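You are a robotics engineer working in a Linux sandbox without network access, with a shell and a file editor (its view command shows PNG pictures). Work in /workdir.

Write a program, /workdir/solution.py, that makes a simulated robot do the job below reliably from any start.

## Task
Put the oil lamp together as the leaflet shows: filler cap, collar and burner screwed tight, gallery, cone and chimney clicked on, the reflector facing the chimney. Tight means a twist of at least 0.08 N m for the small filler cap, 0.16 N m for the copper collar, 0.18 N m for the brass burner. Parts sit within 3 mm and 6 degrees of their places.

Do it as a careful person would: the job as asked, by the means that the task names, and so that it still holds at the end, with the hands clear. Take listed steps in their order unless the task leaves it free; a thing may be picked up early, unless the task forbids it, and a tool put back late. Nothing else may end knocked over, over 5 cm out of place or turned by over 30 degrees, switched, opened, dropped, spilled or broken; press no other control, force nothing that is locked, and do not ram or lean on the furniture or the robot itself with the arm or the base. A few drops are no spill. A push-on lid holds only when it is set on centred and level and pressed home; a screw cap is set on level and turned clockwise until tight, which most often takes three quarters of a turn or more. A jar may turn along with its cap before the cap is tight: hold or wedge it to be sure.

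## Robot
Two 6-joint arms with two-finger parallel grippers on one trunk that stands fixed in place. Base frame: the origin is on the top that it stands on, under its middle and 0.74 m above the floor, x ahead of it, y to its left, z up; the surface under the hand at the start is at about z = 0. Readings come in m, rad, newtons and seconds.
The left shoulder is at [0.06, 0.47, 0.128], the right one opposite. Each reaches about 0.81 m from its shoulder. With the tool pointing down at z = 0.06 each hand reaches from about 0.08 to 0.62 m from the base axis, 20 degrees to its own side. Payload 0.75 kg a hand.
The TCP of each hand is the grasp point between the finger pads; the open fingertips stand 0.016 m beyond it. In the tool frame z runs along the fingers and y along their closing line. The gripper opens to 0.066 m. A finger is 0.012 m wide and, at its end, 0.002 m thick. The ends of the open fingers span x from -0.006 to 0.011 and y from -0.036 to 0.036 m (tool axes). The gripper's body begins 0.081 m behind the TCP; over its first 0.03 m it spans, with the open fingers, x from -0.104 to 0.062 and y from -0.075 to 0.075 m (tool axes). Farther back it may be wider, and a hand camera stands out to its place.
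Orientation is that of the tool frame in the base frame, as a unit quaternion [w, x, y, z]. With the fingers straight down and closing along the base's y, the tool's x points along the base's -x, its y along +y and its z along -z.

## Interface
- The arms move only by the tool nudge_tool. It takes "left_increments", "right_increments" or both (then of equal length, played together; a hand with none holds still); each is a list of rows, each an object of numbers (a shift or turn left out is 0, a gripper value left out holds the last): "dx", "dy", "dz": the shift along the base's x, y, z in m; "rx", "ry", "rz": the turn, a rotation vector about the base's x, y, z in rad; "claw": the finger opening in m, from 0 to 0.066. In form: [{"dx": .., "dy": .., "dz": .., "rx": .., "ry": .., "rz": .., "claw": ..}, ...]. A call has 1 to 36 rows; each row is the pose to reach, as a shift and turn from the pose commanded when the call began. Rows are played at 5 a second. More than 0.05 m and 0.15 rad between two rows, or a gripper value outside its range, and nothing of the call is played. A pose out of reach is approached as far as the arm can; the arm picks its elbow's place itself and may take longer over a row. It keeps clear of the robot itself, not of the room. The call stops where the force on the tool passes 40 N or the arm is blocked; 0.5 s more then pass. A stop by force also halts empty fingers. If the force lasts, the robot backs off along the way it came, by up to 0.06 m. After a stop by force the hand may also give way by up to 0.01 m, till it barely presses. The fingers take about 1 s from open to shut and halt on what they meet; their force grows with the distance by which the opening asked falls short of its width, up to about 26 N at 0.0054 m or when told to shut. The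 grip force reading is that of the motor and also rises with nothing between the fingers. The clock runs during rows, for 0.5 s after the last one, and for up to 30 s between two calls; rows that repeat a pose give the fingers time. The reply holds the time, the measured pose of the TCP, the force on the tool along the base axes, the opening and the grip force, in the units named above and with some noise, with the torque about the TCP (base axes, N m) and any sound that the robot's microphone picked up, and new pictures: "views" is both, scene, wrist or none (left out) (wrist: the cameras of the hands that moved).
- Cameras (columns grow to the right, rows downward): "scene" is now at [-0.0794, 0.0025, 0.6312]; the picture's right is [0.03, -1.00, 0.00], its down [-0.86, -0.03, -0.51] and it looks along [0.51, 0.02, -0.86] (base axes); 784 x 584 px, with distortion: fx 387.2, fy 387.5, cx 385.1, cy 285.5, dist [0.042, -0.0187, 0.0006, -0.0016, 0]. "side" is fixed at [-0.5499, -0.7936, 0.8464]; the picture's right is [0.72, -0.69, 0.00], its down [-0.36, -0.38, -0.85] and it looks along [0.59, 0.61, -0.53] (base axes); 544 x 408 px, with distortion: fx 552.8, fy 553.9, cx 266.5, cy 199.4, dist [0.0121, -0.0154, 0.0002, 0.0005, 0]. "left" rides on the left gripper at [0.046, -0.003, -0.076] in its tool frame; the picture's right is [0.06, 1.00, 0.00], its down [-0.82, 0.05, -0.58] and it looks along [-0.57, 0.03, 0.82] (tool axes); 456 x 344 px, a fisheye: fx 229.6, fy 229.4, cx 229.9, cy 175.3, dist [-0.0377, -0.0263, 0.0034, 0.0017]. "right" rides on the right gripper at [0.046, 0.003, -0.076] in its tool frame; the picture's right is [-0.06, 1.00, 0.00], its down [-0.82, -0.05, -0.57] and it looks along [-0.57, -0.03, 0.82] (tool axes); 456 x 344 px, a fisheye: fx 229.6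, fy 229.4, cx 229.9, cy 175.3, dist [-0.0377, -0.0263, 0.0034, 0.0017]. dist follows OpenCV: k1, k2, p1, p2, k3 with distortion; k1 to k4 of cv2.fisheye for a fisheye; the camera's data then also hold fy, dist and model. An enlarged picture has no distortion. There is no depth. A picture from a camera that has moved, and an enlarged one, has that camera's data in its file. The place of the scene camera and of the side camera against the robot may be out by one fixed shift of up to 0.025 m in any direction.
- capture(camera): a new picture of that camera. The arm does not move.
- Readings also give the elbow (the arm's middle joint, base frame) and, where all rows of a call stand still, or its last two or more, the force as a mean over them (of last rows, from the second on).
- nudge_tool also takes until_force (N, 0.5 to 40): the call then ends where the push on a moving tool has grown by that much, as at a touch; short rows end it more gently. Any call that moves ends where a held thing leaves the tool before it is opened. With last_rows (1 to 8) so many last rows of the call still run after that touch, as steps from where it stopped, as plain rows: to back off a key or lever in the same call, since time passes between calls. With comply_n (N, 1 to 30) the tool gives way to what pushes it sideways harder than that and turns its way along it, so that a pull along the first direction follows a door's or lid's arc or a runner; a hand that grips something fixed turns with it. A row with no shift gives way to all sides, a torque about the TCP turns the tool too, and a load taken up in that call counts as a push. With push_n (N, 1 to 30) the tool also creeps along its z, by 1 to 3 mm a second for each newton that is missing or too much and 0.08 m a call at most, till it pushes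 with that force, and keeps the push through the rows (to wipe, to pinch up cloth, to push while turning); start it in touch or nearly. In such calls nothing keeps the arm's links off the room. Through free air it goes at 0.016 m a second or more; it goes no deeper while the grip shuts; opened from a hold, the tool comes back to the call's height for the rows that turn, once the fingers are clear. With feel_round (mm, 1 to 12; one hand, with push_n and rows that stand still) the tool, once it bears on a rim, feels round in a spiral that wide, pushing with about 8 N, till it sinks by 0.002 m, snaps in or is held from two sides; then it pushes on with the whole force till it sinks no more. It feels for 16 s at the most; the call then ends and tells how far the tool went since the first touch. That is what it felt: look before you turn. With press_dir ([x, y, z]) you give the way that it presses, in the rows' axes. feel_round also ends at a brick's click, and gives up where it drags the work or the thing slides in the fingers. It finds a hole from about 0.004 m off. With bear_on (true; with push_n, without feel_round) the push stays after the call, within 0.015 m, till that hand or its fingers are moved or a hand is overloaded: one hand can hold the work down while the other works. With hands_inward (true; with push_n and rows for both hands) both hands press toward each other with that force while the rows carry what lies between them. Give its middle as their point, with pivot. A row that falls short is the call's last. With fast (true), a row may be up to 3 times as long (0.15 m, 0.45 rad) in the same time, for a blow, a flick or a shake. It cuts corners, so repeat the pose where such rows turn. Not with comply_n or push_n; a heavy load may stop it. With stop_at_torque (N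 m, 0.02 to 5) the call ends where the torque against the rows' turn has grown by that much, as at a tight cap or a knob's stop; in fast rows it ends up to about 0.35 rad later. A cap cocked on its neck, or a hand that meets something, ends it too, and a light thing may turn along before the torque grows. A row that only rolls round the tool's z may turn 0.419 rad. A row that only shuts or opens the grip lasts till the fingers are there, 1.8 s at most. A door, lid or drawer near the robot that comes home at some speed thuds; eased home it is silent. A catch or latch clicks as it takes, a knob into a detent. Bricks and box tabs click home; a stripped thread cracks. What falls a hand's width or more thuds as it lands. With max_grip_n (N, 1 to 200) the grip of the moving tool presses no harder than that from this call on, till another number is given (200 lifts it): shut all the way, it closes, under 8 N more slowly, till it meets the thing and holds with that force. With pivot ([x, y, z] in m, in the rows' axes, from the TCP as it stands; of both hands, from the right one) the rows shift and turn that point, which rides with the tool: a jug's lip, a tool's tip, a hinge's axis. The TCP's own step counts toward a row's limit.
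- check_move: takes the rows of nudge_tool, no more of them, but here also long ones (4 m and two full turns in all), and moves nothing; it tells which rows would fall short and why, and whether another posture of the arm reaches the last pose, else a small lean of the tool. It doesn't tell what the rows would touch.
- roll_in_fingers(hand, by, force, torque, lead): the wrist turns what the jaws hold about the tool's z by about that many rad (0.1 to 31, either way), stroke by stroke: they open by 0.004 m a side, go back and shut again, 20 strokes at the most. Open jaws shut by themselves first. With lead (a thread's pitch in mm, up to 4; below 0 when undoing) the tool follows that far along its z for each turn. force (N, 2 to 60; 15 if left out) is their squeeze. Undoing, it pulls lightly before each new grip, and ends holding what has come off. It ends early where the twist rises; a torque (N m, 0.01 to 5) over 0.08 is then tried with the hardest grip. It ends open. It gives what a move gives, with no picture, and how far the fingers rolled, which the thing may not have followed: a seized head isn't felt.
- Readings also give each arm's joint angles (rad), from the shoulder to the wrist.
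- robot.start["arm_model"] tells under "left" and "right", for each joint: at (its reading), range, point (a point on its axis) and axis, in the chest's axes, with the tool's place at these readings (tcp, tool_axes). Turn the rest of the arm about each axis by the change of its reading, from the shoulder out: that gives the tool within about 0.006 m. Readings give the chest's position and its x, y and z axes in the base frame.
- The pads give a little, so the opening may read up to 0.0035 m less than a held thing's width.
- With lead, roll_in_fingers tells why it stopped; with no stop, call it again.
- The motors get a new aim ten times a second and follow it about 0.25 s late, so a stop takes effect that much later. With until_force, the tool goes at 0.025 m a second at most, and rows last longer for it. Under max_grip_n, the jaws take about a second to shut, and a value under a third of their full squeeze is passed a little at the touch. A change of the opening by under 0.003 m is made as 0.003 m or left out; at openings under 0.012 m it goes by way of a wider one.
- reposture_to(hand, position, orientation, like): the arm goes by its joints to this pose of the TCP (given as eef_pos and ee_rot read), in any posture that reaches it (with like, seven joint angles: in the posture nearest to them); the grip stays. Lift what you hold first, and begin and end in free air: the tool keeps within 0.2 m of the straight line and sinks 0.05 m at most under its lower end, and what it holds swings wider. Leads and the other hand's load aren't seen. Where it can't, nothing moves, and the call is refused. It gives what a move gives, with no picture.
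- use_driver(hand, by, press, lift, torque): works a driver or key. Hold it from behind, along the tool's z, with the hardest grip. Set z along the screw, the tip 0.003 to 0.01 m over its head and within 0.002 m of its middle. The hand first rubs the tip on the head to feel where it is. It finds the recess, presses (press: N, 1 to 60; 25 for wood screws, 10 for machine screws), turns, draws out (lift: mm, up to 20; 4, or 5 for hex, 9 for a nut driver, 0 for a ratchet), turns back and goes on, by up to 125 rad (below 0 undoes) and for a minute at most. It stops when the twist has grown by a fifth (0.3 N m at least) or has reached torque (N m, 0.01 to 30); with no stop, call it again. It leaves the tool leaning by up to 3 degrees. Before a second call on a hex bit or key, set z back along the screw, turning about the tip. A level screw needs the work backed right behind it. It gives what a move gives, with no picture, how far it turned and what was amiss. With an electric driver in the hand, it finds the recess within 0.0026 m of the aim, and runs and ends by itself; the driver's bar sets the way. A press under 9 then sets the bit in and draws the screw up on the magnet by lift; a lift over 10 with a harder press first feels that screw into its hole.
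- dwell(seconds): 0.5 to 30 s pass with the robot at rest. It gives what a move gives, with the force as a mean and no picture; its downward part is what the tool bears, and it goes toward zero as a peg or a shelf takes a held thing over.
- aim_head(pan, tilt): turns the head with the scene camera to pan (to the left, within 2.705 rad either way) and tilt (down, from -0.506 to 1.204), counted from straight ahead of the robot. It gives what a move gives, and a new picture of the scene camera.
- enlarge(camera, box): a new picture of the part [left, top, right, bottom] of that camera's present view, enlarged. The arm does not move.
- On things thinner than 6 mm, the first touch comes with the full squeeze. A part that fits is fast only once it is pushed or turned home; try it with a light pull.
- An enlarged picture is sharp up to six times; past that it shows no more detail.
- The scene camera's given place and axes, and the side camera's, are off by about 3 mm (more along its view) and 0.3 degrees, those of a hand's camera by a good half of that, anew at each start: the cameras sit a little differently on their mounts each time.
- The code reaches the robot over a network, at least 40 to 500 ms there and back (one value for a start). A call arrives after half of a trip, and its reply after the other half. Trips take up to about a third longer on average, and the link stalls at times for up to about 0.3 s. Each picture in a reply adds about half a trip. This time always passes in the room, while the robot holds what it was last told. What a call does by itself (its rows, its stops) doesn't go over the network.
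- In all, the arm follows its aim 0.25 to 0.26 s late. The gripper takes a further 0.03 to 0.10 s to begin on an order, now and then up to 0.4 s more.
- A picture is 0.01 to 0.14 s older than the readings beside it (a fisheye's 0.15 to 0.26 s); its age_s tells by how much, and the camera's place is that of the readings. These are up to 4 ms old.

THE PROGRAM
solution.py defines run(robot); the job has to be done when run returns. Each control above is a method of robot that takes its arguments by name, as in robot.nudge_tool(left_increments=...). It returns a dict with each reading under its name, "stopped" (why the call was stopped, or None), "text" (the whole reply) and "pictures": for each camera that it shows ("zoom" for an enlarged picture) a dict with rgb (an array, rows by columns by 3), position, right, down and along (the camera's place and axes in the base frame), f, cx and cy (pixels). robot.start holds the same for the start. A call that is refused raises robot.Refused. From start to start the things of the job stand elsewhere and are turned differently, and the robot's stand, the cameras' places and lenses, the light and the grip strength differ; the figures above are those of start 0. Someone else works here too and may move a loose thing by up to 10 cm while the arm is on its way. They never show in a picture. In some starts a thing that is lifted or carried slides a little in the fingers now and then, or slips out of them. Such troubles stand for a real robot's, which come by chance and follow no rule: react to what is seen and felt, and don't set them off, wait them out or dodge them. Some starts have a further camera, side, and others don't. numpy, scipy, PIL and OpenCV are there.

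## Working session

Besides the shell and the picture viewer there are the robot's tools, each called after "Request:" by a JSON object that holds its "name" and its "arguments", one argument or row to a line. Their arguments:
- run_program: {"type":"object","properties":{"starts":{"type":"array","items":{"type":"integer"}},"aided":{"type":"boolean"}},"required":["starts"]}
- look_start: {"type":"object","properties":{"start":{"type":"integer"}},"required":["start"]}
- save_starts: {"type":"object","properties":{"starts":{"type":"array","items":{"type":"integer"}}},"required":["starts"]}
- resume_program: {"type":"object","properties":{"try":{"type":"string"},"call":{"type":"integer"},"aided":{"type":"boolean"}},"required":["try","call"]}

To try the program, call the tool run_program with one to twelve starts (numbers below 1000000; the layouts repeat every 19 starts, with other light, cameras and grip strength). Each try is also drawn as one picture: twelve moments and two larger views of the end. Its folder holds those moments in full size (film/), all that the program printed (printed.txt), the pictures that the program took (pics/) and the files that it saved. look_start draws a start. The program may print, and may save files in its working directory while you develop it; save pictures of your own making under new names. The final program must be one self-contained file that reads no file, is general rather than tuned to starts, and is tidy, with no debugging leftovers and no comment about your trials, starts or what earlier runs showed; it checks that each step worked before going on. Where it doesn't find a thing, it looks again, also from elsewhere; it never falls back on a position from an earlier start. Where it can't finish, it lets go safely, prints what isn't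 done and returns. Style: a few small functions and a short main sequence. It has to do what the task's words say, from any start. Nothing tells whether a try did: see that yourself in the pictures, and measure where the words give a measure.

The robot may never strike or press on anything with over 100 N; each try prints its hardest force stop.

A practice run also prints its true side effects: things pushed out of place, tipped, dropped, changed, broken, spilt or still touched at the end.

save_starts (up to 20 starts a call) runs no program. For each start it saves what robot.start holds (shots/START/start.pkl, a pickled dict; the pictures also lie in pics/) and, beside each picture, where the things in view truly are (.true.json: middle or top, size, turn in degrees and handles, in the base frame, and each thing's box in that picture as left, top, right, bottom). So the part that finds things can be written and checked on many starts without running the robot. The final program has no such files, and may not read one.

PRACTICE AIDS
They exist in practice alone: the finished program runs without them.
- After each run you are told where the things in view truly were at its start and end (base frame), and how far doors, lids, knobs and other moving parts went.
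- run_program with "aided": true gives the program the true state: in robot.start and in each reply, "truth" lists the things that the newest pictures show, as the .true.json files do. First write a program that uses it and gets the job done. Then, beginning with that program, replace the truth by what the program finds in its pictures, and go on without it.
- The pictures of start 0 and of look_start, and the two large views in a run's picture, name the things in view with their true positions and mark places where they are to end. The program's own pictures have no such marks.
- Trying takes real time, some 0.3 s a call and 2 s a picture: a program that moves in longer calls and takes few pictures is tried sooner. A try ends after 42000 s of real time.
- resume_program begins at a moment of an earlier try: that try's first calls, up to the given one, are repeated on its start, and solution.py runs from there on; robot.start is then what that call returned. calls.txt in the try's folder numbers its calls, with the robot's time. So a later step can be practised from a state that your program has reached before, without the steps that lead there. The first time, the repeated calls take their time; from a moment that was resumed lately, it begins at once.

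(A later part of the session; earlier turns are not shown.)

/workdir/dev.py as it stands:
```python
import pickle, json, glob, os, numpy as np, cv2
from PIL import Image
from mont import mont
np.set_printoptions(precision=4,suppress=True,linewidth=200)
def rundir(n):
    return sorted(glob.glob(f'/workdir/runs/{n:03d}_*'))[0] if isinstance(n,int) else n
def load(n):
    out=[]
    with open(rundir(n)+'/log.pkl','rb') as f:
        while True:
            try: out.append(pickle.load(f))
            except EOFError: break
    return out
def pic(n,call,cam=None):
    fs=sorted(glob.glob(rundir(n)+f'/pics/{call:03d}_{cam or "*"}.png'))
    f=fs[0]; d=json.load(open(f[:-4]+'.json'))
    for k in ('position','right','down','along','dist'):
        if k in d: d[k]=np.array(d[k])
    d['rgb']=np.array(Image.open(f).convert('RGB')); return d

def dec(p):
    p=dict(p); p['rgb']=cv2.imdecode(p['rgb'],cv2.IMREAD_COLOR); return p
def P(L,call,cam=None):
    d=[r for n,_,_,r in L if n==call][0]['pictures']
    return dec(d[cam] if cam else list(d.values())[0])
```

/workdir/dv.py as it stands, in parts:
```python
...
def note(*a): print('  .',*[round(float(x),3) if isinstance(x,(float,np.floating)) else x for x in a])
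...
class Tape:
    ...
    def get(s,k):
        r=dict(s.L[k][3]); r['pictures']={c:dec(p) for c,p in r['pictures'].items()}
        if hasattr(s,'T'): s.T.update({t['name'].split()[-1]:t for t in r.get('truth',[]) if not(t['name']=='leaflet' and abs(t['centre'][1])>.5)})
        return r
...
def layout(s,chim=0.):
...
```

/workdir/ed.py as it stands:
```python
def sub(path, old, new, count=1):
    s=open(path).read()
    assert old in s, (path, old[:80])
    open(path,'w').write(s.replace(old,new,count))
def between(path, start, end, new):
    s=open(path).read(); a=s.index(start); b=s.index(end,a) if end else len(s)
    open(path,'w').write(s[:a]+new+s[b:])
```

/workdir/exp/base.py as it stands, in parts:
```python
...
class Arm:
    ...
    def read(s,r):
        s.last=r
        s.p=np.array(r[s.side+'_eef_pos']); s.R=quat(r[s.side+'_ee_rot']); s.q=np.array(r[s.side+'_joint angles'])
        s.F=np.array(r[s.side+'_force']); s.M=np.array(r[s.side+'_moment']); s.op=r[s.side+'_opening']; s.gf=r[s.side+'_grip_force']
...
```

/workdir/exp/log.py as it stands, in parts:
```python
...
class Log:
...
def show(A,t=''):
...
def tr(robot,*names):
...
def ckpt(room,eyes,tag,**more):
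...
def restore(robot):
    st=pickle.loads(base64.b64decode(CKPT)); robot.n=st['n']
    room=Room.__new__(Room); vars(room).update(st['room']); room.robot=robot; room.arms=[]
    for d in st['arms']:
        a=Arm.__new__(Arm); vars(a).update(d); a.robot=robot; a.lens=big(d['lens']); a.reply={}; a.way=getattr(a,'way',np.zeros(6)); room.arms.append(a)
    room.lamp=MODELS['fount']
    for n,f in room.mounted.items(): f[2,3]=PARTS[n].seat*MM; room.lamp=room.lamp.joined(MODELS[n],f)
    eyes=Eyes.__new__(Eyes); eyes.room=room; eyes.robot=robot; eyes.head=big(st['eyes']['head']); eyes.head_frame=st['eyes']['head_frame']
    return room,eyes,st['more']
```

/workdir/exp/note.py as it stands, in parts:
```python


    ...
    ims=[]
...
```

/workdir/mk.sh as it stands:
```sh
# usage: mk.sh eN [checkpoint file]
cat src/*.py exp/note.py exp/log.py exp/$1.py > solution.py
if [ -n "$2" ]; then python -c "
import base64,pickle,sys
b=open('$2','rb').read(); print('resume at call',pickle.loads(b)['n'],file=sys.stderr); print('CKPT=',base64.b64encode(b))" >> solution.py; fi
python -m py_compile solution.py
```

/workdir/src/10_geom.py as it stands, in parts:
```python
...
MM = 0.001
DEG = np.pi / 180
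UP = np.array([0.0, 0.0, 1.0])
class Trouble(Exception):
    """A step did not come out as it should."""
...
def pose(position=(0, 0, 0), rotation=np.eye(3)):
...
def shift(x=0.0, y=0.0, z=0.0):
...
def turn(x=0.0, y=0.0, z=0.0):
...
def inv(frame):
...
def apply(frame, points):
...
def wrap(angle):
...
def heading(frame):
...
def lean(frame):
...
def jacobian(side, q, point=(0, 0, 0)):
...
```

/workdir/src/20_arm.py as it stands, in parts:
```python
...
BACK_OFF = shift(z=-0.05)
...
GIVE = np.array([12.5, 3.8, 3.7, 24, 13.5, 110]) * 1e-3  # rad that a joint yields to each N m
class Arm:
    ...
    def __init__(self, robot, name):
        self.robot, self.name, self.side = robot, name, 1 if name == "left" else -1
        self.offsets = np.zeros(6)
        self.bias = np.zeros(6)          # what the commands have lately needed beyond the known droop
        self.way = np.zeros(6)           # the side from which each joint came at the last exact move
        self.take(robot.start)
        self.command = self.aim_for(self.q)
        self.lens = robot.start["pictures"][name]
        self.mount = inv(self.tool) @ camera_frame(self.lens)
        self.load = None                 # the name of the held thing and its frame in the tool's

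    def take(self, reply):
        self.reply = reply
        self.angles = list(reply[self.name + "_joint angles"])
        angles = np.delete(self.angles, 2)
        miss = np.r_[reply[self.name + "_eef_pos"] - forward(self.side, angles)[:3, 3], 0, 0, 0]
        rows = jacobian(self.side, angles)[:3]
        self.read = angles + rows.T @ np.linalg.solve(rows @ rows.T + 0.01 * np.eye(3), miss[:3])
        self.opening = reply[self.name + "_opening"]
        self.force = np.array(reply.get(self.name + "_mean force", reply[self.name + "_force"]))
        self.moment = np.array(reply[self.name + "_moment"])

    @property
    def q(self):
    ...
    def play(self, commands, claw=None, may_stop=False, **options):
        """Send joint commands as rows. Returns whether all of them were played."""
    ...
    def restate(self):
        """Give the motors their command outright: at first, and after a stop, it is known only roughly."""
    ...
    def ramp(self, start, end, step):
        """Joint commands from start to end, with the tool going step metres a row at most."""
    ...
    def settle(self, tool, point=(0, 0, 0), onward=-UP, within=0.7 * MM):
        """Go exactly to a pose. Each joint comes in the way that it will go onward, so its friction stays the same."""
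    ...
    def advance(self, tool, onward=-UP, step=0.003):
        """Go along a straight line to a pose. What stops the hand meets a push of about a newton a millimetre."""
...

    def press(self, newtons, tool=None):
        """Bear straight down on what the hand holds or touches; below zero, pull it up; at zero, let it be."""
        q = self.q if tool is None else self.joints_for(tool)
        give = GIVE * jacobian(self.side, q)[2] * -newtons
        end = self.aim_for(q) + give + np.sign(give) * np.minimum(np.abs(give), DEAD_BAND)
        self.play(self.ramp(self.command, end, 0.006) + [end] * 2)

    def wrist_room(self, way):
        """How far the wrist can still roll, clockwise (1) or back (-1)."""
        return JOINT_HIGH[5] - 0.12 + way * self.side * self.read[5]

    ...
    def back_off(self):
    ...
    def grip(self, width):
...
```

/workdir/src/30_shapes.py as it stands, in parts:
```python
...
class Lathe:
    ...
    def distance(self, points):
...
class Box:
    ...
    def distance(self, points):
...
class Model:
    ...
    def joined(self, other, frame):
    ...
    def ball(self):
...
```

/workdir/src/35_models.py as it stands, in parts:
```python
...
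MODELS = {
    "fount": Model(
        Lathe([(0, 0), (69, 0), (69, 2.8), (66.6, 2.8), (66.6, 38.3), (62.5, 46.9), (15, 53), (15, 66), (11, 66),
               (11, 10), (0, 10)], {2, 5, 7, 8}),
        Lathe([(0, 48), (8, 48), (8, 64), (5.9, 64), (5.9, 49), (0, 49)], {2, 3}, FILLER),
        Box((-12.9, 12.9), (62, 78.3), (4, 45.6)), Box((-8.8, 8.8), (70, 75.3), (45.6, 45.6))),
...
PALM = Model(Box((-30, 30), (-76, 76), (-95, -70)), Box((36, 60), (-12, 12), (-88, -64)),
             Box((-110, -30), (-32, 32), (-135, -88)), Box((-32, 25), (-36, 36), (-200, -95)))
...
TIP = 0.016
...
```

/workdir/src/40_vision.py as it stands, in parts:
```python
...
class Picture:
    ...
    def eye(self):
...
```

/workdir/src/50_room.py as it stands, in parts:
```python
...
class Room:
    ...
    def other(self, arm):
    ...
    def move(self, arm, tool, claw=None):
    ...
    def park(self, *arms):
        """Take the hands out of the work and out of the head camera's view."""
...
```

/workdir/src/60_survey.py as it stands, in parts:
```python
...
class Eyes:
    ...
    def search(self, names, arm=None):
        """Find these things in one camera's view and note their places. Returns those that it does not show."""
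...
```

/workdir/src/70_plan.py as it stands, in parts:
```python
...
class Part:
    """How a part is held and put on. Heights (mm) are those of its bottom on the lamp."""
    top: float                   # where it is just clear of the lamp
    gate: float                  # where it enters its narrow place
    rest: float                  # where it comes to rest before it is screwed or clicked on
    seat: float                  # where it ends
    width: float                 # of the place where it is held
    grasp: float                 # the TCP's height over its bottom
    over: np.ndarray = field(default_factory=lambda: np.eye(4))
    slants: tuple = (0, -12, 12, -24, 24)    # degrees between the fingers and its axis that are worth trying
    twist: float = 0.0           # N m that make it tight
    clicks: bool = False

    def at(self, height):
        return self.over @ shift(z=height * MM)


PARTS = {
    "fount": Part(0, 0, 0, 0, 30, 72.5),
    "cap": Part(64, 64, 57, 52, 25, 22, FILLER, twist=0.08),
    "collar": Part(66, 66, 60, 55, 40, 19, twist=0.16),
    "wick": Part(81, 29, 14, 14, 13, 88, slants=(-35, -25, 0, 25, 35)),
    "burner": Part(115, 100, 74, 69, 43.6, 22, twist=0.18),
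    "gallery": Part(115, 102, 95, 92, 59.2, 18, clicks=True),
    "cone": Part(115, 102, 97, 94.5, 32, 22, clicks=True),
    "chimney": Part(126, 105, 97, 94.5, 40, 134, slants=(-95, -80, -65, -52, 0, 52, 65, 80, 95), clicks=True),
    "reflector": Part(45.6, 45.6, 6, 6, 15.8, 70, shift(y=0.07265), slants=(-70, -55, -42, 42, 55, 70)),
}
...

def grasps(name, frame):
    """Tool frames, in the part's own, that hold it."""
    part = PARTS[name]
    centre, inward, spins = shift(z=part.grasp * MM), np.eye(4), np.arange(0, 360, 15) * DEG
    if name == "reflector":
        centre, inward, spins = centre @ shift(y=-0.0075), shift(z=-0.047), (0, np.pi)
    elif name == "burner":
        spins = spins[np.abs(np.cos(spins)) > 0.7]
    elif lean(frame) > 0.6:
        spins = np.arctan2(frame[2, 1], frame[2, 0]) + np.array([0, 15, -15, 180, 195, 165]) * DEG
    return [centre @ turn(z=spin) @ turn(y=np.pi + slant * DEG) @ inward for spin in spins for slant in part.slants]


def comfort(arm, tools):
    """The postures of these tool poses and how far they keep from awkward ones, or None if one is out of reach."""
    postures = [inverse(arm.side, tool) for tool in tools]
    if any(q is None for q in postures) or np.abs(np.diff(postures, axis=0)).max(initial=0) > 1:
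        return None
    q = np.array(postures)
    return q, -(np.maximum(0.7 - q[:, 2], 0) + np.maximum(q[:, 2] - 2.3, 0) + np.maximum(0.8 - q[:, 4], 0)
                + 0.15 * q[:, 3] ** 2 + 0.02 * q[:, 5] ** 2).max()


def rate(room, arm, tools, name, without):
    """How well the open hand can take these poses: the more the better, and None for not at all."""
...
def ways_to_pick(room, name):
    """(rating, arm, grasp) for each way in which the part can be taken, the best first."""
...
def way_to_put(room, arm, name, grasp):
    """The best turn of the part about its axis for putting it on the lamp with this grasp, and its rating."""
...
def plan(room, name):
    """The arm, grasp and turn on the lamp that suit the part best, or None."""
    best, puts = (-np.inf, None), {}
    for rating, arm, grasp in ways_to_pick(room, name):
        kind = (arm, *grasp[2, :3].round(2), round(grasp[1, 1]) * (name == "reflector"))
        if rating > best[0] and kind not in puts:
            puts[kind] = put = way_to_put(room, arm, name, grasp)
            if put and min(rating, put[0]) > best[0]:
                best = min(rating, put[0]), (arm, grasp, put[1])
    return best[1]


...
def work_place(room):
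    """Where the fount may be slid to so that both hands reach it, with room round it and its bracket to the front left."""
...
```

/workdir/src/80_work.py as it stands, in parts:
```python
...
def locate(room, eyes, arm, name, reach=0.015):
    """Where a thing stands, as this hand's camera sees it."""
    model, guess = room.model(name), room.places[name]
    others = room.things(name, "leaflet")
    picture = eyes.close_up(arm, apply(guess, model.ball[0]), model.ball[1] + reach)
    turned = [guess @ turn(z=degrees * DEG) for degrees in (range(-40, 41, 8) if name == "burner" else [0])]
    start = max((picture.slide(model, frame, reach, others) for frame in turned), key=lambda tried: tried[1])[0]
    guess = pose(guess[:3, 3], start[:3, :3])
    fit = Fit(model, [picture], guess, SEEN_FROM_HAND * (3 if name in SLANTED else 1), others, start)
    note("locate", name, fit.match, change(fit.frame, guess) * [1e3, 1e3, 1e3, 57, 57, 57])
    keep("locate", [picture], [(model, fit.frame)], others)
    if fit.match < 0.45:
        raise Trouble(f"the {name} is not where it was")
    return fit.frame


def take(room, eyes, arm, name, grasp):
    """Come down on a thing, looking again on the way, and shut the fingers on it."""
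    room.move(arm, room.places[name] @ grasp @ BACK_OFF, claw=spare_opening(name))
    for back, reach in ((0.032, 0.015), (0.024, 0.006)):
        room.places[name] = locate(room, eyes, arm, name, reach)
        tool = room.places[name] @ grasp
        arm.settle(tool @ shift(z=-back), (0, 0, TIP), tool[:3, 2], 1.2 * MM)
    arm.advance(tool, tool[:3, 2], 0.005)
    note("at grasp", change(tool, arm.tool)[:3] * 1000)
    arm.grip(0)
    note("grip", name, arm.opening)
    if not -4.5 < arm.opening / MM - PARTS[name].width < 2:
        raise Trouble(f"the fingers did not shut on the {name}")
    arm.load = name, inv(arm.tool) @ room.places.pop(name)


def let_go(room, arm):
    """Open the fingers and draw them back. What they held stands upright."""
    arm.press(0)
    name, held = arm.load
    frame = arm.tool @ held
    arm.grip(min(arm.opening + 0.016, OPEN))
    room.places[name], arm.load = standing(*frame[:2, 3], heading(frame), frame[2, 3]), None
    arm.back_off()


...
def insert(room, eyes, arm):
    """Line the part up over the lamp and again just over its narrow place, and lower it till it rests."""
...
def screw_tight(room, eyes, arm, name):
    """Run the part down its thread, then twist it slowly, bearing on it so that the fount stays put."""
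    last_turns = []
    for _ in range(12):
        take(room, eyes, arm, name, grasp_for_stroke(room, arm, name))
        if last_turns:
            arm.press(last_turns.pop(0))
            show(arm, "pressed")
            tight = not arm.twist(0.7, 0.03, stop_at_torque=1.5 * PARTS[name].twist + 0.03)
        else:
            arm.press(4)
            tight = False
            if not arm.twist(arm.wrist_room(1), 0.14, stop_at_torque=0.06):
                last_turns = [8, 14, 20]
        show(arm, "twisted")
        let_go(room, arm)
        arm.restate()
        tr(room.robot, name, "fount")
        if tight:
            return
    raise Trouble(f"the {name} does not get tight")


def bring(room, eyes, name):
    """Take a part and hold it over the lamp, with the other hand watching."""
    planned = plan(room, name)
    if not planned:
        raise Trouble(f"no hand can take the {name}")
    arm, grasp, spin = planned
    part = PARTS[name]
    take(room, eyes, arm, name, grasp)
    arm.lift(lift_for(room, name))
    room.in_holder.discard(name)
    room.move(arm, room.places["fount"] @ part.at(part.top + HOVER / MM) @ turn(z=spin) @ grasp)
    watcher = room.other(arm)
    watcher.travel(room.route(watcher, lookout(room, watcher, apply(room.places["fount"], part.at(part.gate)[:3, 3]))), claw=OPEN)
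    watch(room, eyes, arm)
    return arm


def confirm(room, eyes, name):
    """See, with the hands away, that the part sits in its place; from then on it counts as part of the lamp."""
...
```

```bash
cd /workdir && python - <<'E'
import re
s=open('runs/034_start0/notes.txt').read()
s=re.sub(r'\n#\d+ +T (\w+ )?(\w+) \[[^\]]*\]',r' \2',s); print(re.sub(' +',' ',s))
E
```

```text
#526 open p [219.31 -24.64 90.5 ] F [ 0.53 -2.33 0.8 ] M [0.05 0.05 0. ] op 0.0595 q6 2.688 collar 173.0 burner 63.0
#527 shut p [219.23 -23.42 90.53] F [-0.05 -0.23 0.11] M [0.09 0.15 0.02] op 0.0403 q6 2.688 collar 173.0 burner 63.0
#528 press p [219.38 -23.45 90.53] F [ 0.89 -2.95 10.05] M [0.05 0. 0.01] op 0.0403 q6 2.695
#529 back p [219.38 -23.45 90.43] F [ 0.5 -3. 10.73] M [0.06 0.02 0.02] op 0.0403 q6 2.702 fount -74.0 burner 63.0
#530 back p [219.28 -23.45 90.24] F [ 0.06 -2.76 9.61] M [0.07 0.06 0. ] op 0.0401 q6 2.714 fount -74.0 burner 63.0
#531 back p [219.28 -23.45 90.24] F [ 0.25 -1.81 7.41] M [ 0.04 0.05 -0.06] op 0.0401 q6 2.719 fount -74.0 burner 63.0
#532 back p [219.28 -23.45 90.14] F [ 0.96 -2.68 9.29] M [ 0.05 0.05 -0.05] op 0.0401 q6 2.726 fount -74.0 burner 64.0
#533 back p [219.29 -23.45 90.13] F [ 0.6 -2.83 8.01] M [ 0.08 0.08 -0.1 ] op 0.0401 q6 2.735 fount -74.0 burner 64.0
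#534 back p [219.28 -23.45 90.03] F [ 0.46 -2.62 8.58] M [ 0.03 0.03 -0.14] op 0.0398 q6 2.742 fount -74.0 burner 64.0
#535 back p [219.29 -23.36 90.03] F [ 1.15 -1.88 7.45] M [ 0.02 0.02 -0.18] op 0.0398 q6 2.752 fount -74.0 burner 64.0
#536 back p [219.09 -23.27 89.92] F [ 1.2 -1.97 7.87] M [-0.01 0.02 -0.19] op 0.0398 q6 2.761 fount -74.0 burner 64.0
#537 back p [219.09 -23.27 89.92] F [ 1.38 -2.7 9.13] M [ 0.01 0.07 -0.21] op 0.0398 q6 2.770 fount -74.0 burner 64.0
#538 back p [219.09 -23.27 89.92] F [0.25 0. 7.22] M [-0.11 0.01 -0.3 ] op 0.0398 q6 2.780 fount -74.0 burner 65.0
#539 back p [219.09 -23.27 89.92] F [ 0.21 -0.96 7. ] M [ 0. 0.02 -0.28] op 0.0398 q6 2.796 fount -74.0 burner 66.0
#540 back p [219.09 -23.27 89.92] F [ 0.34 -0.88 5.29] M [-0.05 0.05 -0.22] op 0.0398 q6 2.803 fount -74.0 burner 66.0
#541 back p [219.07 -23.23 89.93] F [-0.43 2.42 5.71] M [-0.17 0.02 -0.23] op 0.0398 q6 2.822 fount -74.0 burner 67.0
#542 back p [219.09 -23.27 89.92] F [ 0.45 -1.61 7.75] M [ 0.02 0.16 -0.18] op 0.0398 q6 2.836 fount -74.0 burner 68.0
#543 fwd p [219.09 -23.27 89.92] F [0.03 0.7 6.84] M [ 0.01 0.12 -0.01] op 0.0398 q6 2.838 fount -74.0 burner 68.0
#544 fwd p [219.07 -23.25 89.9 ] F [-0.7 1.95 6.77] M [-0.04 -0.05 0.07] op 0.0398 q6 2.838 fount -74.0 burner 68.0
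#545 fwd p [219.07 -23.25 89.9 ] F [-0.98 1.92 7.58] M [-0.11 -0.02 0.14] op 0.0398 q6 2.838 fount -74.0 burner 68.0
#546 fwd p [219.07 -23.15 89.8 ] F [ 0.38 -3.36 11.58] M [0.07 0.04 0.21] op 0.0398 q6 2.831 fount -74.0 burner 68.0
#547 fwd p [219.07 -23.14 89.82] F [ 0.56 -4.31 11.35] M [0.07 0.17 0.25] op 0.0398 q6 2.817 fount -74.0 burner 67.0
#548 fwd p [219.07 -23.24 89.84] F [-0.05 0.14 6.86] M [-0.21 -0.19 0.26] op 0.0398 q6 2.803 fount -74.0 burner 66.0
#549 fwd p [219.07 -23.15 89.84] F [-0.38 0.37 6.17] M [-0.15 -0.16 0.27] op 0.0398 q6 2.791 fount -74.0 burner 65.0
#550 fwd p [219.17 -23.25 89.82] F [-1.2 3.58 6.87] M [-0.26 -0.2 0.28] op 0.0398 q6 2.780 fount -74.0 burner 65.0
#551 fwd p [219.17 -23.25 89.81] F [-1.25 3.38 6.66] M [-0.25 -0.23 0.35] op 0.0398 q6 2.765 fount -74.0 burner 64.0
#552 fwd p [219.16 -23.26 89.74] F [-0.59 -0.26 7.35] M [ 0.1 -0.16 0.34] op 0.0398 q6 2.749 fount -74.0 burner 63.0
#553 fwd p [219.2 -23.21 89.73] F [-0.64 -1.06 9.43] M [0.07 0.04 0.38] op 0.0398 q6 2.740 fount -74.0 burner 63.0
#554 fwd p [219.2 -23.21 89.73] F [ 0.18 -1.89 10.9 ] M [0.07 0.12 0.38] op 0.0398 q6 2.726 fount -74.0 burner 62.0
#555 fwd p [219.2 -23.3 89.74] F [ 0.23 -1.6 11.29] M [0.08 0.14 0.44] op 0.0398 q6 2.714 fount -74.0 burner 61.0
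#556 fwd p [219.2 -23.3 89.64] F [ 0.18 -1.83 11.14] M [0.08 0.17 0.42] op 0.0398 q6 2.705 fount -74.0 burner 61.0
#557 fwd p [219.18 -23.28 89.64] F [-0.67 0.53 9.64] M [0.11 0.12 0.47] op 0.0398 q6 2.690 fount -74.0 burner 60.0
#558 fwd p [219.19 -23.41 89.54] F [-0.34 -2.05 11.84] M [0.09 0.13 0.51] op 0.0398 q6 2.676 fount -74.0 burner 60.0
#559 fwd p [219.29 -23.39 89.47] F [-0.4 -1.26 12.76] M [0.12 0.13 0.53] op 0.0398 q6 2.662 fount -74.0 burner 59.0
#560 fwd p [219.29 -23.4 89.5 ] F [-0.02 -0.39 8.79] M [-0.1 -0.14 0.55] op 0.0398 q6 2.649 fount -74.0 burner 59.0
#561 fwd p [219.29 -23.4 89.5 ] F [-0.45 -1.16 7.7 ] M [-0.1 0.09 0.47] op 0.0398 q6 2.639 fount -74.0 burner 58.0
#562 fwd p [219.51 -23.11 89.3 ] F [-0.42 0.85 5.08] M [-0.15 -0.09 0.28] op 0.0401 q6 2.595 fount -76.0 burner 56.0
#563 fwd p [219.51 -23.09 89.29] F [-1.15 0.4 5.35] M [-0.25 -0.08 0.4 ] op 0.0401 q6 2.590 fount -76.0 burner 56.0
#564 fwd p [219.57 -23.09 89.38] F [-0.59 -0.74 7.37] M [-0.18 -0.03 0.49] op 0.0401 q6 2.583 fount -76.0 burner 55.0
#565 open p [219.97 -22.41 85.68] F [-0.19 0.04 2.16] M [-0.14 0.02 0.02] op 0.059 q6 2.532 collar 172.0 burner 55.0
```

```bash
cd /workdir && cat > t8.py <<'E'
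from dv import *
import sys
def releases(run):
    L=load(run); last={}; print(run)
    def T(r): return {t['name'].split()[-1]:t for t in r.get('truth',[])}
    prev=None
    for n,name,kw,r in L:
        if name=='nudge_tool':
            for h in('left','right'):
                rows=kw.get(h+'_increments')
                if rows and prev is not None and 'claw' in rows[-1] and len(rows)<=6 and max(prev[h+'_grip_force'],r[h+'_grip_force'])>8:
                    a,b=T(prev),T(r)
                    d={k:round(wrap((b[k]['yaw']-a[k]['yaw'])*DEG)/DEG) for k in('cap','collar','burner','fount','gallery') if k in a and k in b}
                    print(n,h[0],'open' if rows[-1]['claw']>0 else 'shut',prev[h+'_opening'],'->',r[h+'_opening'],'F',prev[h+'_force'],'M',prev[h+'_moment'],{k:v for k,v in d.items() if v})
        if 'left_opening' in r: prev=r
if __name__=='__main__':
    for run in sys.argv[1:]: releases(run)
E
python t8.py runs/030_start0 runs/030_start5 runs/033_start0 | grep -v "shut.*{}"
```

```text
runs/030_start0
65 r open 0.0288 -> 0.0449 F [-1.2, -4.7, -1.9] M [0.13, -0.18, -0.04] {}
110 l open 0.0238 -> 0.0396 F [0.5, 2.4, 0.3] M [-0.09, -0.02, -0.01] {'cap': 1}
130 l open 0.0233 -> 0.0391 F [0.8, -3.1, 2.0] M [0.06, 0.11, -0.02] {}
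148 l open 0.0233 -> 0.0391 F [-1.6, 2.2, -0.8] M [0.11, -0.01, -0.02] {}
169 l open 0.024 -> 0.0401 F [-0.2, 0.6, -1.7] M [0.05, 0.05, -0.02] {}
185 l open 0.0233 -> 0.0394 F [-0.8, 1.8, -5.9] M [0.04, 0.07, -0.03] {}
202 l open 0.0233 -> 0.0394 F [0.3, 0.9, -4.2] M [-0.01, -0.04, -0.12] {}
223 l shut 0.0624 -> 0.0362 F [-0.5, -0.3, 0.9] M [0.09, 0.01, 0.04] {'collar': 1}
260 l open 0.0362 -> 0.0523 F [1.9, -5.0, 5.2] M [0.17, 0.11, 0.03] {}
274 l shut 0.0622 -> 0.0377 F [0.5, -0.2, 1.6] M [0.13, 0.0, -0.02] {'collar': -2}
278 l open 0.0372 -> 0.053 F [0.9, -4.6, -0.8] M [-0.02, -0.1, 0.04] {}
292 l shut 0.0622 -> 0.037 F [0.7, -0.1, 1.8] M [0.16, -0.03, 0.0] {'collar': 1}
296 l open 0.0362 -> 0.0523 F [-0.2, 0.0, -1.1] M [0.09, 0.0, -0.04] {}
312 l open 0.0389 -> 0.055 F [0.6, 0.6, -3.0] M [0.01, 0.04, -0.03] {}
334 l open 0.0377 -> 0.0538 F [-0.7, 3.8, -6.7] M [-0.09, -0.09, -0.05] {'collar': -1}
352 l open 0.036 -> 0.0521 F [1.1, -4.6, -6.8] M [0.09, 0.02, -0.02] {}
runs/030_start5
66 r open 0.0276 -> 0.0436 F [1.1, 3.4, 6.5] M [-0.16, 0.06, 0.07] {}
100 l open 0.0232 -> 0.0392 F [0.9, -0.4, -0.8] M [-0.1, 0.01, 0.06] {}
115 l open 0.0236 -> 0.0396 F [0.7, -3.2, 0.5] M [-0.02, 0.06, 0.04] {}
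126 l shut 0.0476 -> 0.0236 F [0.0, -0.8, 0.9] M [0.1, -0.04, 0.0] {'cap': 1}
130 l open 0.0236 -> 0.0396 F [1.4, 0.3, -1.6] M [-0.05, -0.21, -0.02] {}
142 l shut 0.0466 -> 0.0238 F [-0.5, 0.6, 2.4] M [0.1, 0.01, -0.04] {'cap': 1}
146 l open 0.024 -> 0.04 F [0.1, 0.0, -1.0] M [-0.13, 0.0, 0.03] {}
157 l shut 0.047 -> 0.0236 F [0.1, 0.2, 0.2] M [0.07, 0.04, 0.02] {'fount': 1}
161 l open 0.0236 -> 0.0396 F [0.8, -2.5, -2.6] M [0.18, 0.06, -0.05] {}
175 l open 0.0236 -> 0.0396 F [-0.6, -0.6, -6.3] M [-0.11, -0.12, -0.08] {}
192 l shut 0.0616 -> 0.0362 F [0.6, -0.6, 2.7] M [0.01, 0.07, -0.01] {'collar': -2}
209 l open 0.036 -> 0.052 F [1.0, -1.8, -0.7] M [0.01, -0.01, 0.05] {}
224 l open 0.0388 -> 0.0548 F [-0.2, 0.5, -0.9] M [-0.18, 0.06, 0.02] {}
239 l open 0.0388 -> 0.0548 F [0.8, -2.4, 0.8] M [-0.09, 0.21, -0.01] {}
254 l open 0.038 -> 0.054 F [-0.3, -0.4, -2.4] M [-0.18, 0.1, 0.0] {}
265 l shut 0.062 -> 0.0368 F [0.5, -0.4, 1.5] M [0.13, 0.02, -0.01] {'collar': 7}
269 l open 0.0362 -> 0.0522 F [0.4, -0.7, -3.6] M [0.04, -0.14, -0.04] {}
283 l open 0.0376 -> 0.0536 F [-1.0, 3.1, -7.6] M [-0.05, -0.07, -0.03] {}
runs/033_start0
449 l open 0.0401 -> 0.0562 F [0.4, -2.4, 1.3] M [0.04, -0.08, -0.02] {}
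461 l shut 0.066 -> 0.043 F [0.9, -2.0, 1.6] M [0.1, 0.01, -0.05] {'burner': 1}
466 l open 0.043 -> 0.059 F [-0.1, 0.2, -4.8] M [0.05, -0.24, 0.01] {}
482 l open 0.0406 -> 0.0564 F [1.0, -4.2, 6.0] M [0.14, 0.07, 0.03] {}
494 l shut 0.0655 -> 0.0418 F [-0.2, -0.3, 2.0] M [0.11, 0.03, 0.0] {'collar': -1, 'burner': -1}
498 l open 0.0415 -> 0.0576 F [0.8, -6.5, 5.5] M [0.18, -0.09, 0.06] {}
513 l open 0.0401 -> 0.0562 F [-0.9, 3.1, -7.7] M [-0.02, -0.09, -0.04] {}
527 l open 0.043 -> 0.059 F [-1.7, 4.3, -7.0] M [-0.01, -0.06, 0.03] {'cap': 1, 'burner': 42}
```

```bash
cd /workdir && cat > exp/e19.py <<'E'
def TT(robot,*names):
    for t in robot.last.get('truth',[]):
        if t['name'].split()[-1] in names: note('      T',t['name'],t['centre'],t['yaw'])
def run(robot):
    robot=Log(robot); room,eyes,more=restore(robot); robot.n=527
    A=room.arms[0]; A.take(robot.start); A.command=A.read.copy()
    A.grip(0); show(A,'shut'); TT(robot,'burner','collar')
    A.press(12); show(A,'press')
    for k in range(32):
        A.play([A.command-np.eye(6)[5]*0.05]*3); show(A,'fwd'); TT(robot,'burner','collar','fount')
        if A.moment[2]>0.45: break
    A.command=A.read.copy(); A.restate()
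    A.grip(0.059); show(A,'open'); TT(robot,'burner','collar')
E
sh mk.sh e19 runs/033_start0/ck_burner_in.pkl
```

```text
resume at call 453
```

Request:
{"name": "resume_program", "arguments": {
  "try": "033_start0",
  "call": 527,
  "aided": true
}}

```text
start 0: the program ran to its end; ended at 1047 s after 12 calls; force stops 0; side effects: none; picture: runs/035_start0/film.png
truly, at the start (base frame, m): lamp fount middle [0.255, -0.079, 0.033], turned -109.0 degrees; lamp wick middle [0.178, 0.341, 0.056], turned -66.0 degrees; tin reflector middle [0.202, 0.271, 0.097], turned -66.0 degrees; small filler cap middle [0.172, 0.076, 0.01], turned -16.0 degrees; copper collar middle [0.238, 0.122, 0.013], turned -175.0 degrees; brass burner middle [0.142, 0.148, 0.017], turned 111.0 degrees; pronged gallery middle [0.073, -0.173, 0.007], turned -81.0 degrees; flame cone middle [0.352, 0.13, 0.016], turned 43.0 degrees; glass chimney middle [0.31, -0.274, 0.031], turned 11.0 degrees; leaflet middle [0.519, -0.015, 0.133], turned -85.0 degrees; wick holder middle [0.197, 0.299, 0.023], turned -66.0 degrees
truly, at the end (base frame, m): lamp fount middle [0.217, -0.019, 0.033], turned -87.0 degrees; lamp wick middle [0.212, -0.02, 0.064], turned -68.0 degrees; tin reflector middle [0.202, 0.271, 0.097], turned -66.0 degrees; small filler cap middle [0.195, 0.029, 0.062], turned -22.0 degrees; copper collar middle [0.212, -0.02, 0.068], turned 161.0 degrees; brass burner middle [0.217, -0.015, 0.086], turned 45.0 degrees; pronged gallery middle [0.073, -0.173, 0.007], turned -81.0 degrees; flame cone middle [0.352, 0.13, 0.016], turned 43.0 degrees; glass chimney middle [0.31, -0.274, 0.031], turned 11.0 degrees; leaflet middle [0.519, -0.015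, 0.133], turned -85.0 degrees; wick holder middle [0.197, 0.299, 0.023], turned -66.0 degrees; leaflet middle [0.43, -0.781, 0.133], turned 0.0 degrees
```

```bash
cd /workdir && python - <<'E'
import re
s=open('runs/035_start0/notes.txt').read()
s=re.sub(r'\n#\d+ +T (\w+ )?(\w+) \[[^\]]*\]',r' \2',s); s=re.sub(r'p \[[^\]]*\]','',s); print(re.sub(' +',' ',s))
E
```

```text
#528 shut F [ 0.04 -1. 0.39] M [0.16 0.09 0.03] op 0.0403 q6 2.688 collar 173.0 burner 63.0
#529 press F [ 0.89 -2.96 4.87] M [ 0.08 -0.02 0.05] op 0.0403 q6 2.688
#530 fwd F [-0.82 2.04 1.53] M [-0.18 -0.35 0.26] op 0.0403 q6 2.674 fount -75.0 collar 172.0 burner 62.0
#531 fwd F [-0.64 1.33 0.86] M [-0.16 -0.28 0.29] op 0.0403 q6 2.620 fount -77.0 collar 170.0 burner 59.0
#532 fwd F [-0.26 -0.85 4.51] M [ 0.02 -0.03 0.32] op 0.0403 q6 2.576 fount -79.0 collar 168.0 burner 57.0
#533 fwd F [-0.68 0.78 2.39] M [-0.15 -0.2 0.28] op 0.0403 q6 2.519 fount -81.0 collar 167.0 burner 54.0
#534 fwd F [-0.81 2.54 1.25] M [-0.01 -0.06 0.2 ] op 0.0403 q6 2.466 fount -83.0 collar 164.0 burner 51.0
#535 fwd F [-0.46 0.84 4.75] M [ 0.06 -0.14 0.31] op 0.0403 q6 2.424 fount -85.0 collar 162.0 burner 49.0
#536 fwd F [-0.54 0.41 3.25] M [ 0.03 -0.16 0.29] op 0.0403 q6 2.370 fount -87.0 collar 161.0 burner 46.0
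#537 fwd F [ 0.32 -2.96 8.79] M [0.18 0.04 0.55] op 0.0403 q6 2.344 fount -87.0 collar 161.0 burner 45.0
#539 open F [ 0.05 -0.16 2.25] M [0.03 0. 0.02] op 0.0595 q6 2.342 collar 161.0 burner 45.0
```

```bash
cd /workdir && python - <<'E'
from dv import *
for run in('034','035'):
    L=load(f'runs/{run}_start0')
    for n,name,kw,r in L[:3]:
        print(run,n,name,r.get('time_s'),r.get('left_eef_pos'),r.get('left_joint angles'),r.get('left_opening'),r.get('left_force'),r.get('left_moment'),[(t['yaw'],t['centre']) for t in r.get('truth',[]) if 'burner' in t['name']])
E
sed -n 520,532p runs/035_start0/calls.txt; head -5 runs/035_start0/calls.txt; ls runs/035_start0; cat runs/035_start0/printed.txt
```

```text
034 0 start 1027.0 [0.2203, -0.0161, 0.0885] [1.279, 0.632, 0.0, 1.096, -0.072, 1.463, 2.688] 0.0403 [-0.2, -1.1, 4.7] [0.09, 0.1, 0.03] [(63.0, [0.214, -0.015, 0.086])]
034 526 nudge_tool 1028.3 [0.2203, -0.0165, 0.0874] [1.279, 0.632, 0.0, 1.101, -0.072, 1.456, 2.688] 0.0595 [0.1, -2.6, 1.0] [0.05, 0.05, 0.0] [(63.0, [0.214, -0.015, 0.086])]
034 527 nudge_tool 1029.9 [0.2203, -0.0153, 0.0875] [1.281, 0.632, 0.0, 1.101, -0.073, 1.463, 2.688] 0.0403 [-0.3, -1.8, -0.1] [0.09, 0.15, 0.02] [(63.0, [0.214, -0.015, 0.086])]
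035 0 start 1029.9 [0.2201, -0.0179, 0.0923] [1.281, 0.634, 0.0, 1.082, -0.07, 1.471, 2.688] 0.0593 [-0.6, 1.3, -2.1] [-0.12, -0.04, -0.02] [(63.0, [0.213, -0.016, 0.086])]
035 528 nudge_tool 1031.9 [0.2197, -0.018, 0.093] [1.281, 0.634, 0.0, 1.08, -0.07, 1.473, 2.688] 0.0403 [0.9, -2.6, 1.6] [0.16, 0.09, 0.03] [(63.0, [0.214, -0.016, 0.086])]
035 529 nudge_tool 1033.5 [0.2198, -0.0179, 0.0931] [1.281, 0.632, 0.0, 1.08, -0.07, 1.473, 2.688] 0.0403 [0.7, -4.5, 5.5] [0.08, -0.02, 0.05] [(63.0, [0.214, -0.016, 0.086])]
520 1006.8 s enlarge
521 1010.5 s nudge_tool
522 1012.5 s nudge_tool
523 1014.0 s nudge_tool
524 1015.5 s nudge_tool
525 1027.0 s nudge_tool
526 1028.5 s nudge_tool
527 1029.9 s nudge_tool
528 1031.9 s nudge_tool
529 1033.5 s nudge_tool
530 1034.8 s nudge_tool
531 1036.2 s nudge_tool
532 1037.5 s nudge_tool
1 4.6 s nudge_tool
2 5.6 s reposture_to
3 9.1 s nudge_tool
4 10.1 s reposture_to
5 10.3 s capture
calls.txt
film
film.png
log.pkl
notes.txt
printed.txt
solution.py
```

```bash
cd /workdir && python - <<'E'
from ed import *
between('src/20_arm.py','    def press(','    def wrist_room','''    def press(self, newtons):
        """Bear straight down on what the hand holds or touches, and ease every other push off it."""
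        excess = np.r_[self.force - newtons * UP, self.moment]
        end = self.command + GIVE * (jacobian(self.side, self.q).T @ excess)
        self.play(self.ramp(self.command, end, 0.004) + [end] * 3)

''')
sub('src/20_arm.py','''        self.take(robot.start)
''','''        self.clicked = False             # whether a click has been heard since this was last cleared
        self.take(robot.start)
''')
sub('src/20_arm.py','''        self.moment = np.array(reply[self.name + "_moment"])
''','''        self.moment = np.array(reply[self.name + "_moment"])
        self.clicked |= any(sound in str(reply.get("heard")) for sound in ("snap", "click"))
''')
sub('exp/log.py',"a.way=getattr(a,'way',np.zeros(6));","a.clicked=getattr(a,'clicked',False);")
sub('src/70_plan.py','    clicks: bool = False\n','    push: tuple = ()             # the opening and the fingertips\' height for pressing it till it clicks\n')
sub('src/70_plan.py','Part(115, 102, 95, 92, 59.2, 18, clicks=True)','Part(115, 102.5, 94, 92.5, 59.2, 18, push=(30, 2.5))')
sub('src/70_plan.py','Part(115, 102, 97, 94.5, 32, 22, clicks=True)','Part(115, 102.5, 96.5, 95, 32, 22, push=(16, 30.4))')
sub('src/70_plan.py','Part(126, 105, 97, 94.5, 40, 134, slants=(-95, -80, -65, -52, 0, 52, 65, 80, 95), clicks=True)','Part(126, 105.5, 96.5, 95, 40, 134, slants=(-95, -80, -65, -52, 0, 52, 65, 80, 95), push=(50, 103))')
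sub('src/70_plan.py','Part(115, 100, 74, 69,','Part(115, 100, 74, 69.5,')
sub('src/70_plan.py','centre, inward, spins = centre @ shift(y=-0.0075), shift(z=-0.047), (0, np.pi)','inward, spins = shift(z=-0.005), (np.pi / 2, -np.pi / 2)')
sub('src/70_plan.py','''    return [centre @ turn(z=spin) @ turn(y=np.pi + slant * DEG) @ inward for spin in spins for slant in part.slants]
''','''    tools = [centre @ turn(z=spin) @ turn(y=np.pi + slant * DEG) @ inward for spin in spins for slant in part.slants]
    if name == "reflector":
        return [tool for tool in tools if tool[1, 2] < 0 and MODELS[name].distance(apply(tool, PALM.skin)).min() > 0.01]
    return tools
''')
sub('src/70_plan.py',', round(grasp[1, 1]) * (name == "reflector"))',')')
sub('src/80_work.py','((0.032, 0.015), (0.024, 0.006))','((0.03, 0.015), (0.018, 0.006))')
sub('src/80_work.py','''    note("at grasp"''','''    short = apply(inv(arm.tool), tool[:3, 3])[2]
    if short > 0.008:
        raise Trouble(f"the fingers do not get round the {name}")
    if short > 0.002:
        arm.advance(tool @ shift(z=short), tool[:3, 2])
    note("at grasp"''')
sub('src/80_work.py','    arm.press(0)\n','    arm.press(3)\n')
sub('src/80_work.py','range(-40, 41, 8) if name == "burner"','range(-180, 180, 8) if name == "burner"')
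sub('src/80_work.py','''        if tight:
            return
''','''        if tight:
            left_at = room.places[name]
            room.places[name] = locate(room, eyes, arm, name, 0.006)
            if wrap(heading(room.places[name]) - heading(left_at)) < 8 * DEG:
                return
            last_turns = []
''')
sub('src/80_work.py','''def bring(''','''def push_home(room, eyes, arm, name):
    """Set the fingertips on the part and press harder and harder till it clicks."""
    opening, height = PARTS[name].push
    lamp = room.places["fount"]
    tools = [lamp @ shift(z=(PARTS[name].rest + height) * MM + TIP) @ turn(z=spin) @ turn(y=np.pi) for spin in np.arange(0, 360, 20) * DEG]
    rated = [(rate(room, arm, [tool, tool @ BACK_OFF], name, ("fount",)), k) for k, tool in enumerate(tools)]
    tool = tools[max(each for each in rated if each[0] is not None)[1]]
    room.move(arm, tool @ shift(z=-0.03 - (2 * MODELS[name].ball[0][2] - height * MM)), claw=opening * MM)
    grasp = inv(room.places[name]) @ tool
    for back in (0.025, 0.013):
        seen = locate(room, eyes, arm, name, 0.008)
        tool = pose(apply(seen, [0, 0, height * MM + TIP]), tool[:3, :3])
        arm.settle(tool @ shift(z=-back), (0, 0, TIP))
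    arm.advance(tool @ shift(z=0.003)); show(arm, "touch")
    for newtons in (10, 15, 20, 24, 28, 31, 33, 33):
        if not arm.clicked:
            arm.press(newtons); show(arm, newtons)
    arm.press(3)
    arm.back_off()
    if not arm.clicked:
        raise Trouble(f"the {name} does not click")


def bring(''')
E
python - <<'E'
import os; os.chdir('/workdir')
from dv import *
import time
def note(*a): pass
for g in grasps('reflector',np.eye(4)): print(g[:3,2],g[:3,0],MODELS['reflector'].distance(apply(g,PALM.skin)).min())
for s in range(19):
    room=layout(s); c,goal=work_place(room); room.places['fount']=goal
    for n in('cap','collar','wick','burner','gallery','cone','chimney'):
        room.places.pop(n,None); room.lamp=room.lamp.joined(MODELS[n],PARTS[n].at(PARTS[n].seat))
    t=time.time(); w=ways_to_pick(room,'reflector'); p=plan(room,'reflector')
    print(s,round(c,2),goal[:2,3],round(heading(goal)/DEG),len(w),p and (p[0].name,p[1][:3,2],p[1][2,0].round(1),round(way_to_put(room,p[0],'reflector',p[1])[0],2),[round(x[0],2) for x in w if x[2] is not None and np.allclose(x[2],p[1]) and x[1] is p[0]]),round(time.time()-t,1))
E
```

```text
[-0.   -0.82 -0.57] [-0.   -0.57  0.82] 0.02525000087916851
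[-0.   -0.94 -0.34] [-0.   -0.34  0.94] 0.0400584321678993
[ 0.   -0.94 -0.34] [-0.    0.34 -0.94] 0.04003196039098757
[ 0.   -0.82 -0.57] [-0.    0.57 -0.82] 0.03511277958750725
[ 0.   -0.67 -0.74] [-0.    0.74 -0.67] 0.014597678557038307
0 0.05 [ 0.23 -0.03] -80 5 None 0.0
1 0.04 [0.16 0.05] -80 1 ('left', array([ 0.  , -0.67, -0.74]), np.float64(-0.7), np.float64(0.99), [np.float64(1.34)]) 0.0
2 0.04 [0.2  0.04] -20 3 ('left', array([ 0.  , -0.67, -0.74]), np.float64(-0.7), np.float64(0.9), [np.float64(1.34)]) 0.0
3 0.03 [ 0.2  -0.04] -80 3 None 0.0
4 0.03 [ 0.3 -0. ] -66 3 None 0.0
5 0.02 [0.23 0.03] -80 5 ('left', array([ 0.  , -0.67, -0.74]), np.float64(-0.7), np.float64(1.0), [np.float64(1.33)]) 0.0
6 0.03 [0.23 0.03] -20 1 ('left', array([ 0.  , -0.67, -0.74]), np.float64(-0.7), np.float64(0.94), [np.float64(1.28)]) 0.0
7 0.08 [ 0.31 -0.  ] -20 3 ('left', array([ 0.  , -0.67, -0.74]), np.float64(-0.7), np.float64(0.97), [np.float64(1.34)]) 0.0
8 0.11 [ 0.18 -0.04] -74 3 ('left', array([ 0.  , -0.67, -0.74]), np.float64(-0.7), np.float64(1.0), [np.float64(1.35)]) 0.0
9 0.21 [0.15 0.05] -48 1 ('left', array([ 0.  , -0.67, -0.74]), np.float64(-0.7), np.float64(0.96), [np.float64(1.34)]) 0.0
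10 0.0 [0.24 0.  ] -60 2 ('left', array([ 0.  , -0.67, -0.74]), np.float64(-0.7), np.float64(1.0), [np.float64(1.34)]) 0.0
11 0.02 [ 0.26 -0.02] -40 2 ('left', array([ 0.  , -0.67, -0.74]), np.float64(-0.7), np.float64(0.99), [np.float64(1.34)]) 0.0
12 0.17 [ 0.33 -0.  ] -20 3 ('left', array([ 0.  , -0.67, -0.74]), np.float64(-0.7), np.float64(0.98), [np.float64(1.33)]) 0.0
13 0.03 [ 0.15 -0.05] -80 5 None 0.0
14 0.06 [ 0.31 -0.  ] -80 0 None 0.0
15 0.17 [0.18 0.04] -20 5 ('left', array([ 0.  , -0.67, -0.74]), np.float64(-0.7), np.float64(0.86), [np.float64(1.34)]) 0.0
16 0.01 [ 0.19 -0.04] -44 1 ('left', array([-0.  , -0.82, -0.57]), np.float64(0.8), np.float64(0.95), [np.float64(1.5)]) 0.0
17 0.01 [0.28 0.01] -75 3 None 0.0
18 10.22 [ 0.21 -0.04] -20 0 None 0.0
```

```bash
cd /workdir && python - <<'E'
from ed import *
between('src/70_plan.py','def grasps(','def comfort(','''def reflector_grasps():
    """By the edges of its stem from behind, or by the rim of its dish, along the slope there."""
    stem = [shift(z=PARTS["reflector"].grasp * MM) @ turn(z=way * np.pi / 2) @ turn(y=np.pi + way * slant * DEG) @ shift(z=-0.005)
            for way in (1, -1) for slant in PARTS["reflector"].slants]
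    rim = [shift(y=-0.009, z=0.1345) @ turn(z=spin) @ turn(y=np.pi + slant * DEG) @ shift(z=-0.047) @ turn(x=-0.256 * np.cos(spin))
           for spin in (0, np.pi) for slant in (-75, -60, -45, -30, 30, 45, 60, 75)]
    return [tool for tool in stem if MODELS["reflector"].distance(apply(tool, PALM.skin)).min() > 0.01] + rim


def grasps(name, frame):
    """Tool frames, in the part's own, that hold it."""
    if name == "reflector":
        return reflector_grasps()
    part, spins = PARTS[name], np.arange(0, 360, 15) * DEG
    if name == "burner":
        spins = spins[np.abs(np.cos(spins)) > 0.7]
    elif lean(frame) > 0.6:
        spins = np.arctan2(frame[2, 1], frame[2, 0]) + np.array([0, 15, -15, 180, 195, 165]) * DEG
    return [shift(z=part.grasp * MM) @ turn(z=spin) @ turn(y=np.pi + slant * DEG) for spin in spins for slant in part.slants]


''')
sub('src/70_plan.py','slants=(-70, -55, -42, 42, 55, 70)','slants=(42, 55, 70)')
sub('src/80_work.py','''    if not -4.5 < arm.opening / MM - PARTS[name].width < 2:''','''    if not -4.5 < arm.opening / MM - PARTS[name].width < 2 and not (name == "reflector" and grasp[2, 3] > 0.1):''')
E
python - <<'E'
import os; os.chdir('/workdir')
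from dv import *
import time
def note(*a): pass
for s in range(19):
    room=layout(s); c,goal=work_place(room); room.places['fount']=goal
    for n in('cap','collar','wick','burner','gallery','cone','chimney'):
        room.places.pop(n,None); room.lamp=room.lamp.joined(MODELS[n],PARTS[n].at(PARTS[n].seat))
    t=time.time(); w=ways_to_pick(room,'reflector'); p=plan(room,'reflector')
    print(s,round(c,2),goal[:2,3],round(heading(goal)/DEG),len(w),*((p[0].name,p[1][:3,2],p[1][2,0].round(1),round(way_to_put(room,p[0],'reflector',p[1])[0],2),[float(round(x[0],2)) for x in w if np.allclose(x[2],p[1]) and x[1] is p[0]]) if p else ()),round(time.time()-t,1))
E
cat > exp/e18.py <<'E'
def run(robot):
    robot=Log(robot); room,eyes,more=restore(robot)
    for name in ('gallery','cone','chimney'):
        eyes.search([name,'fount'])
        A=bring(room,eyes,name); A.clicked=False; insert(room,eyes,A); let_go(room,A); room.park(room.other(A)); tr(robot,name,'fount'); ckpt(room,eyes,name+'_in')
        push_home(room,eyes,A,name); confirm(room,eyes,name); tr(robot,name,'fount'); ckpt(room,eyes,name)
E
sh mk.sh e18 runs/033_start0/ck_burner.pkl
```

```text
0 0.05 [ 0.23 -0.03] -80 9 left [ 0.68  0.25 -0.68] -0.7 0.05 [1.06] 0.1
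1 0.04 [0.16 0.05] -80 17 left [ 0.   -0.67 -0.74] -0.7 0.99 [1.34] 0.1
2 0.04 [0.2  0.04] -20 15 left [ 0.   -0.67 -0.74] -0.7 0.9 [1.34] 0.1
3 0.03 [ 0.2  -0.04] -80 14 right [-0.68  0.25 -0.68] -0.7 0.06 [0.5] 0.1
4 0.03 [ 0.3 -0. ] -66 19 right [-0.84  0.25 -0.48] -0.9 0.44 [0.51] 0.1
5 0.02 [0.23 0.03] -80 11 left [ 0.   -0.67 -0.74] -0.7 1.0 [1.33] 0.1
6 0.03 [0.23 0.03] -20 12 left [ 0.   -0.67 -0.74] -0.7 0.94 [1.28] 0.1
7 0.08 [ 0.31 -0.  ] -20 16 left [ 0.   -0.67 -0.74] -0.7 0.97 [1.34] 0.1
8 0.11 [ 0.18 -0.04] -74 13 left [ 0.   -0.67 -0.74] -0.7 1.0 [1.35] 0.1
9 0.21 [0.15 0.05] -48 11 left [ 0.   -0.67 -0.74] -0.7 0.96 [1.34] 0.1
10 0.0 [0.24 0.  ] -60 14 left [ 0.   -0.67 -0.74] -0.7 1.0 [1.34] 0.1
11 0.02 [ 0.26 -0.02] -40 14 left [ 0.   -0.67 -0.74] -0.7 0.99 [1.34] 0.1
12 0.17 [ 0.33 -0.  ] -20 21 left [ 0.   -0.67 -0.74] -0.7 0.98 [1.33] 0.2
13 0.03 [ 0.15 -0.05] -80 16 left [ 0.68  0.25 -0.68] -0.7 0.07 [1.02] 0.1
14 0.06 [ 0.31 -0.  ] -80 10 left [ 0.68  0.25 -0.68] -0.7 0.06 [1.21] 0.1
15 0.17 [0.18 0.04] -20 15 left [ 0.   -0.67 -0.74] -0.7 0.86 [1.34] 0.1
16 0.01 [ 0.19 -0.04] -44 17 left [-0.   -0.82 -0.57] 0.8 0.95 [1.5] 0.1
17 0.01 [0.28 0.01] -75 13 left [ 0.68  0.25 -0.68] -0.7 0.03 [0.97] 0.1
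18 10.22 [ 0.21 -0.04] -20 10 left [ 0.68  0.25 -0.68] -0.7 0.32 [1.15] 0.1resume at call 535
```

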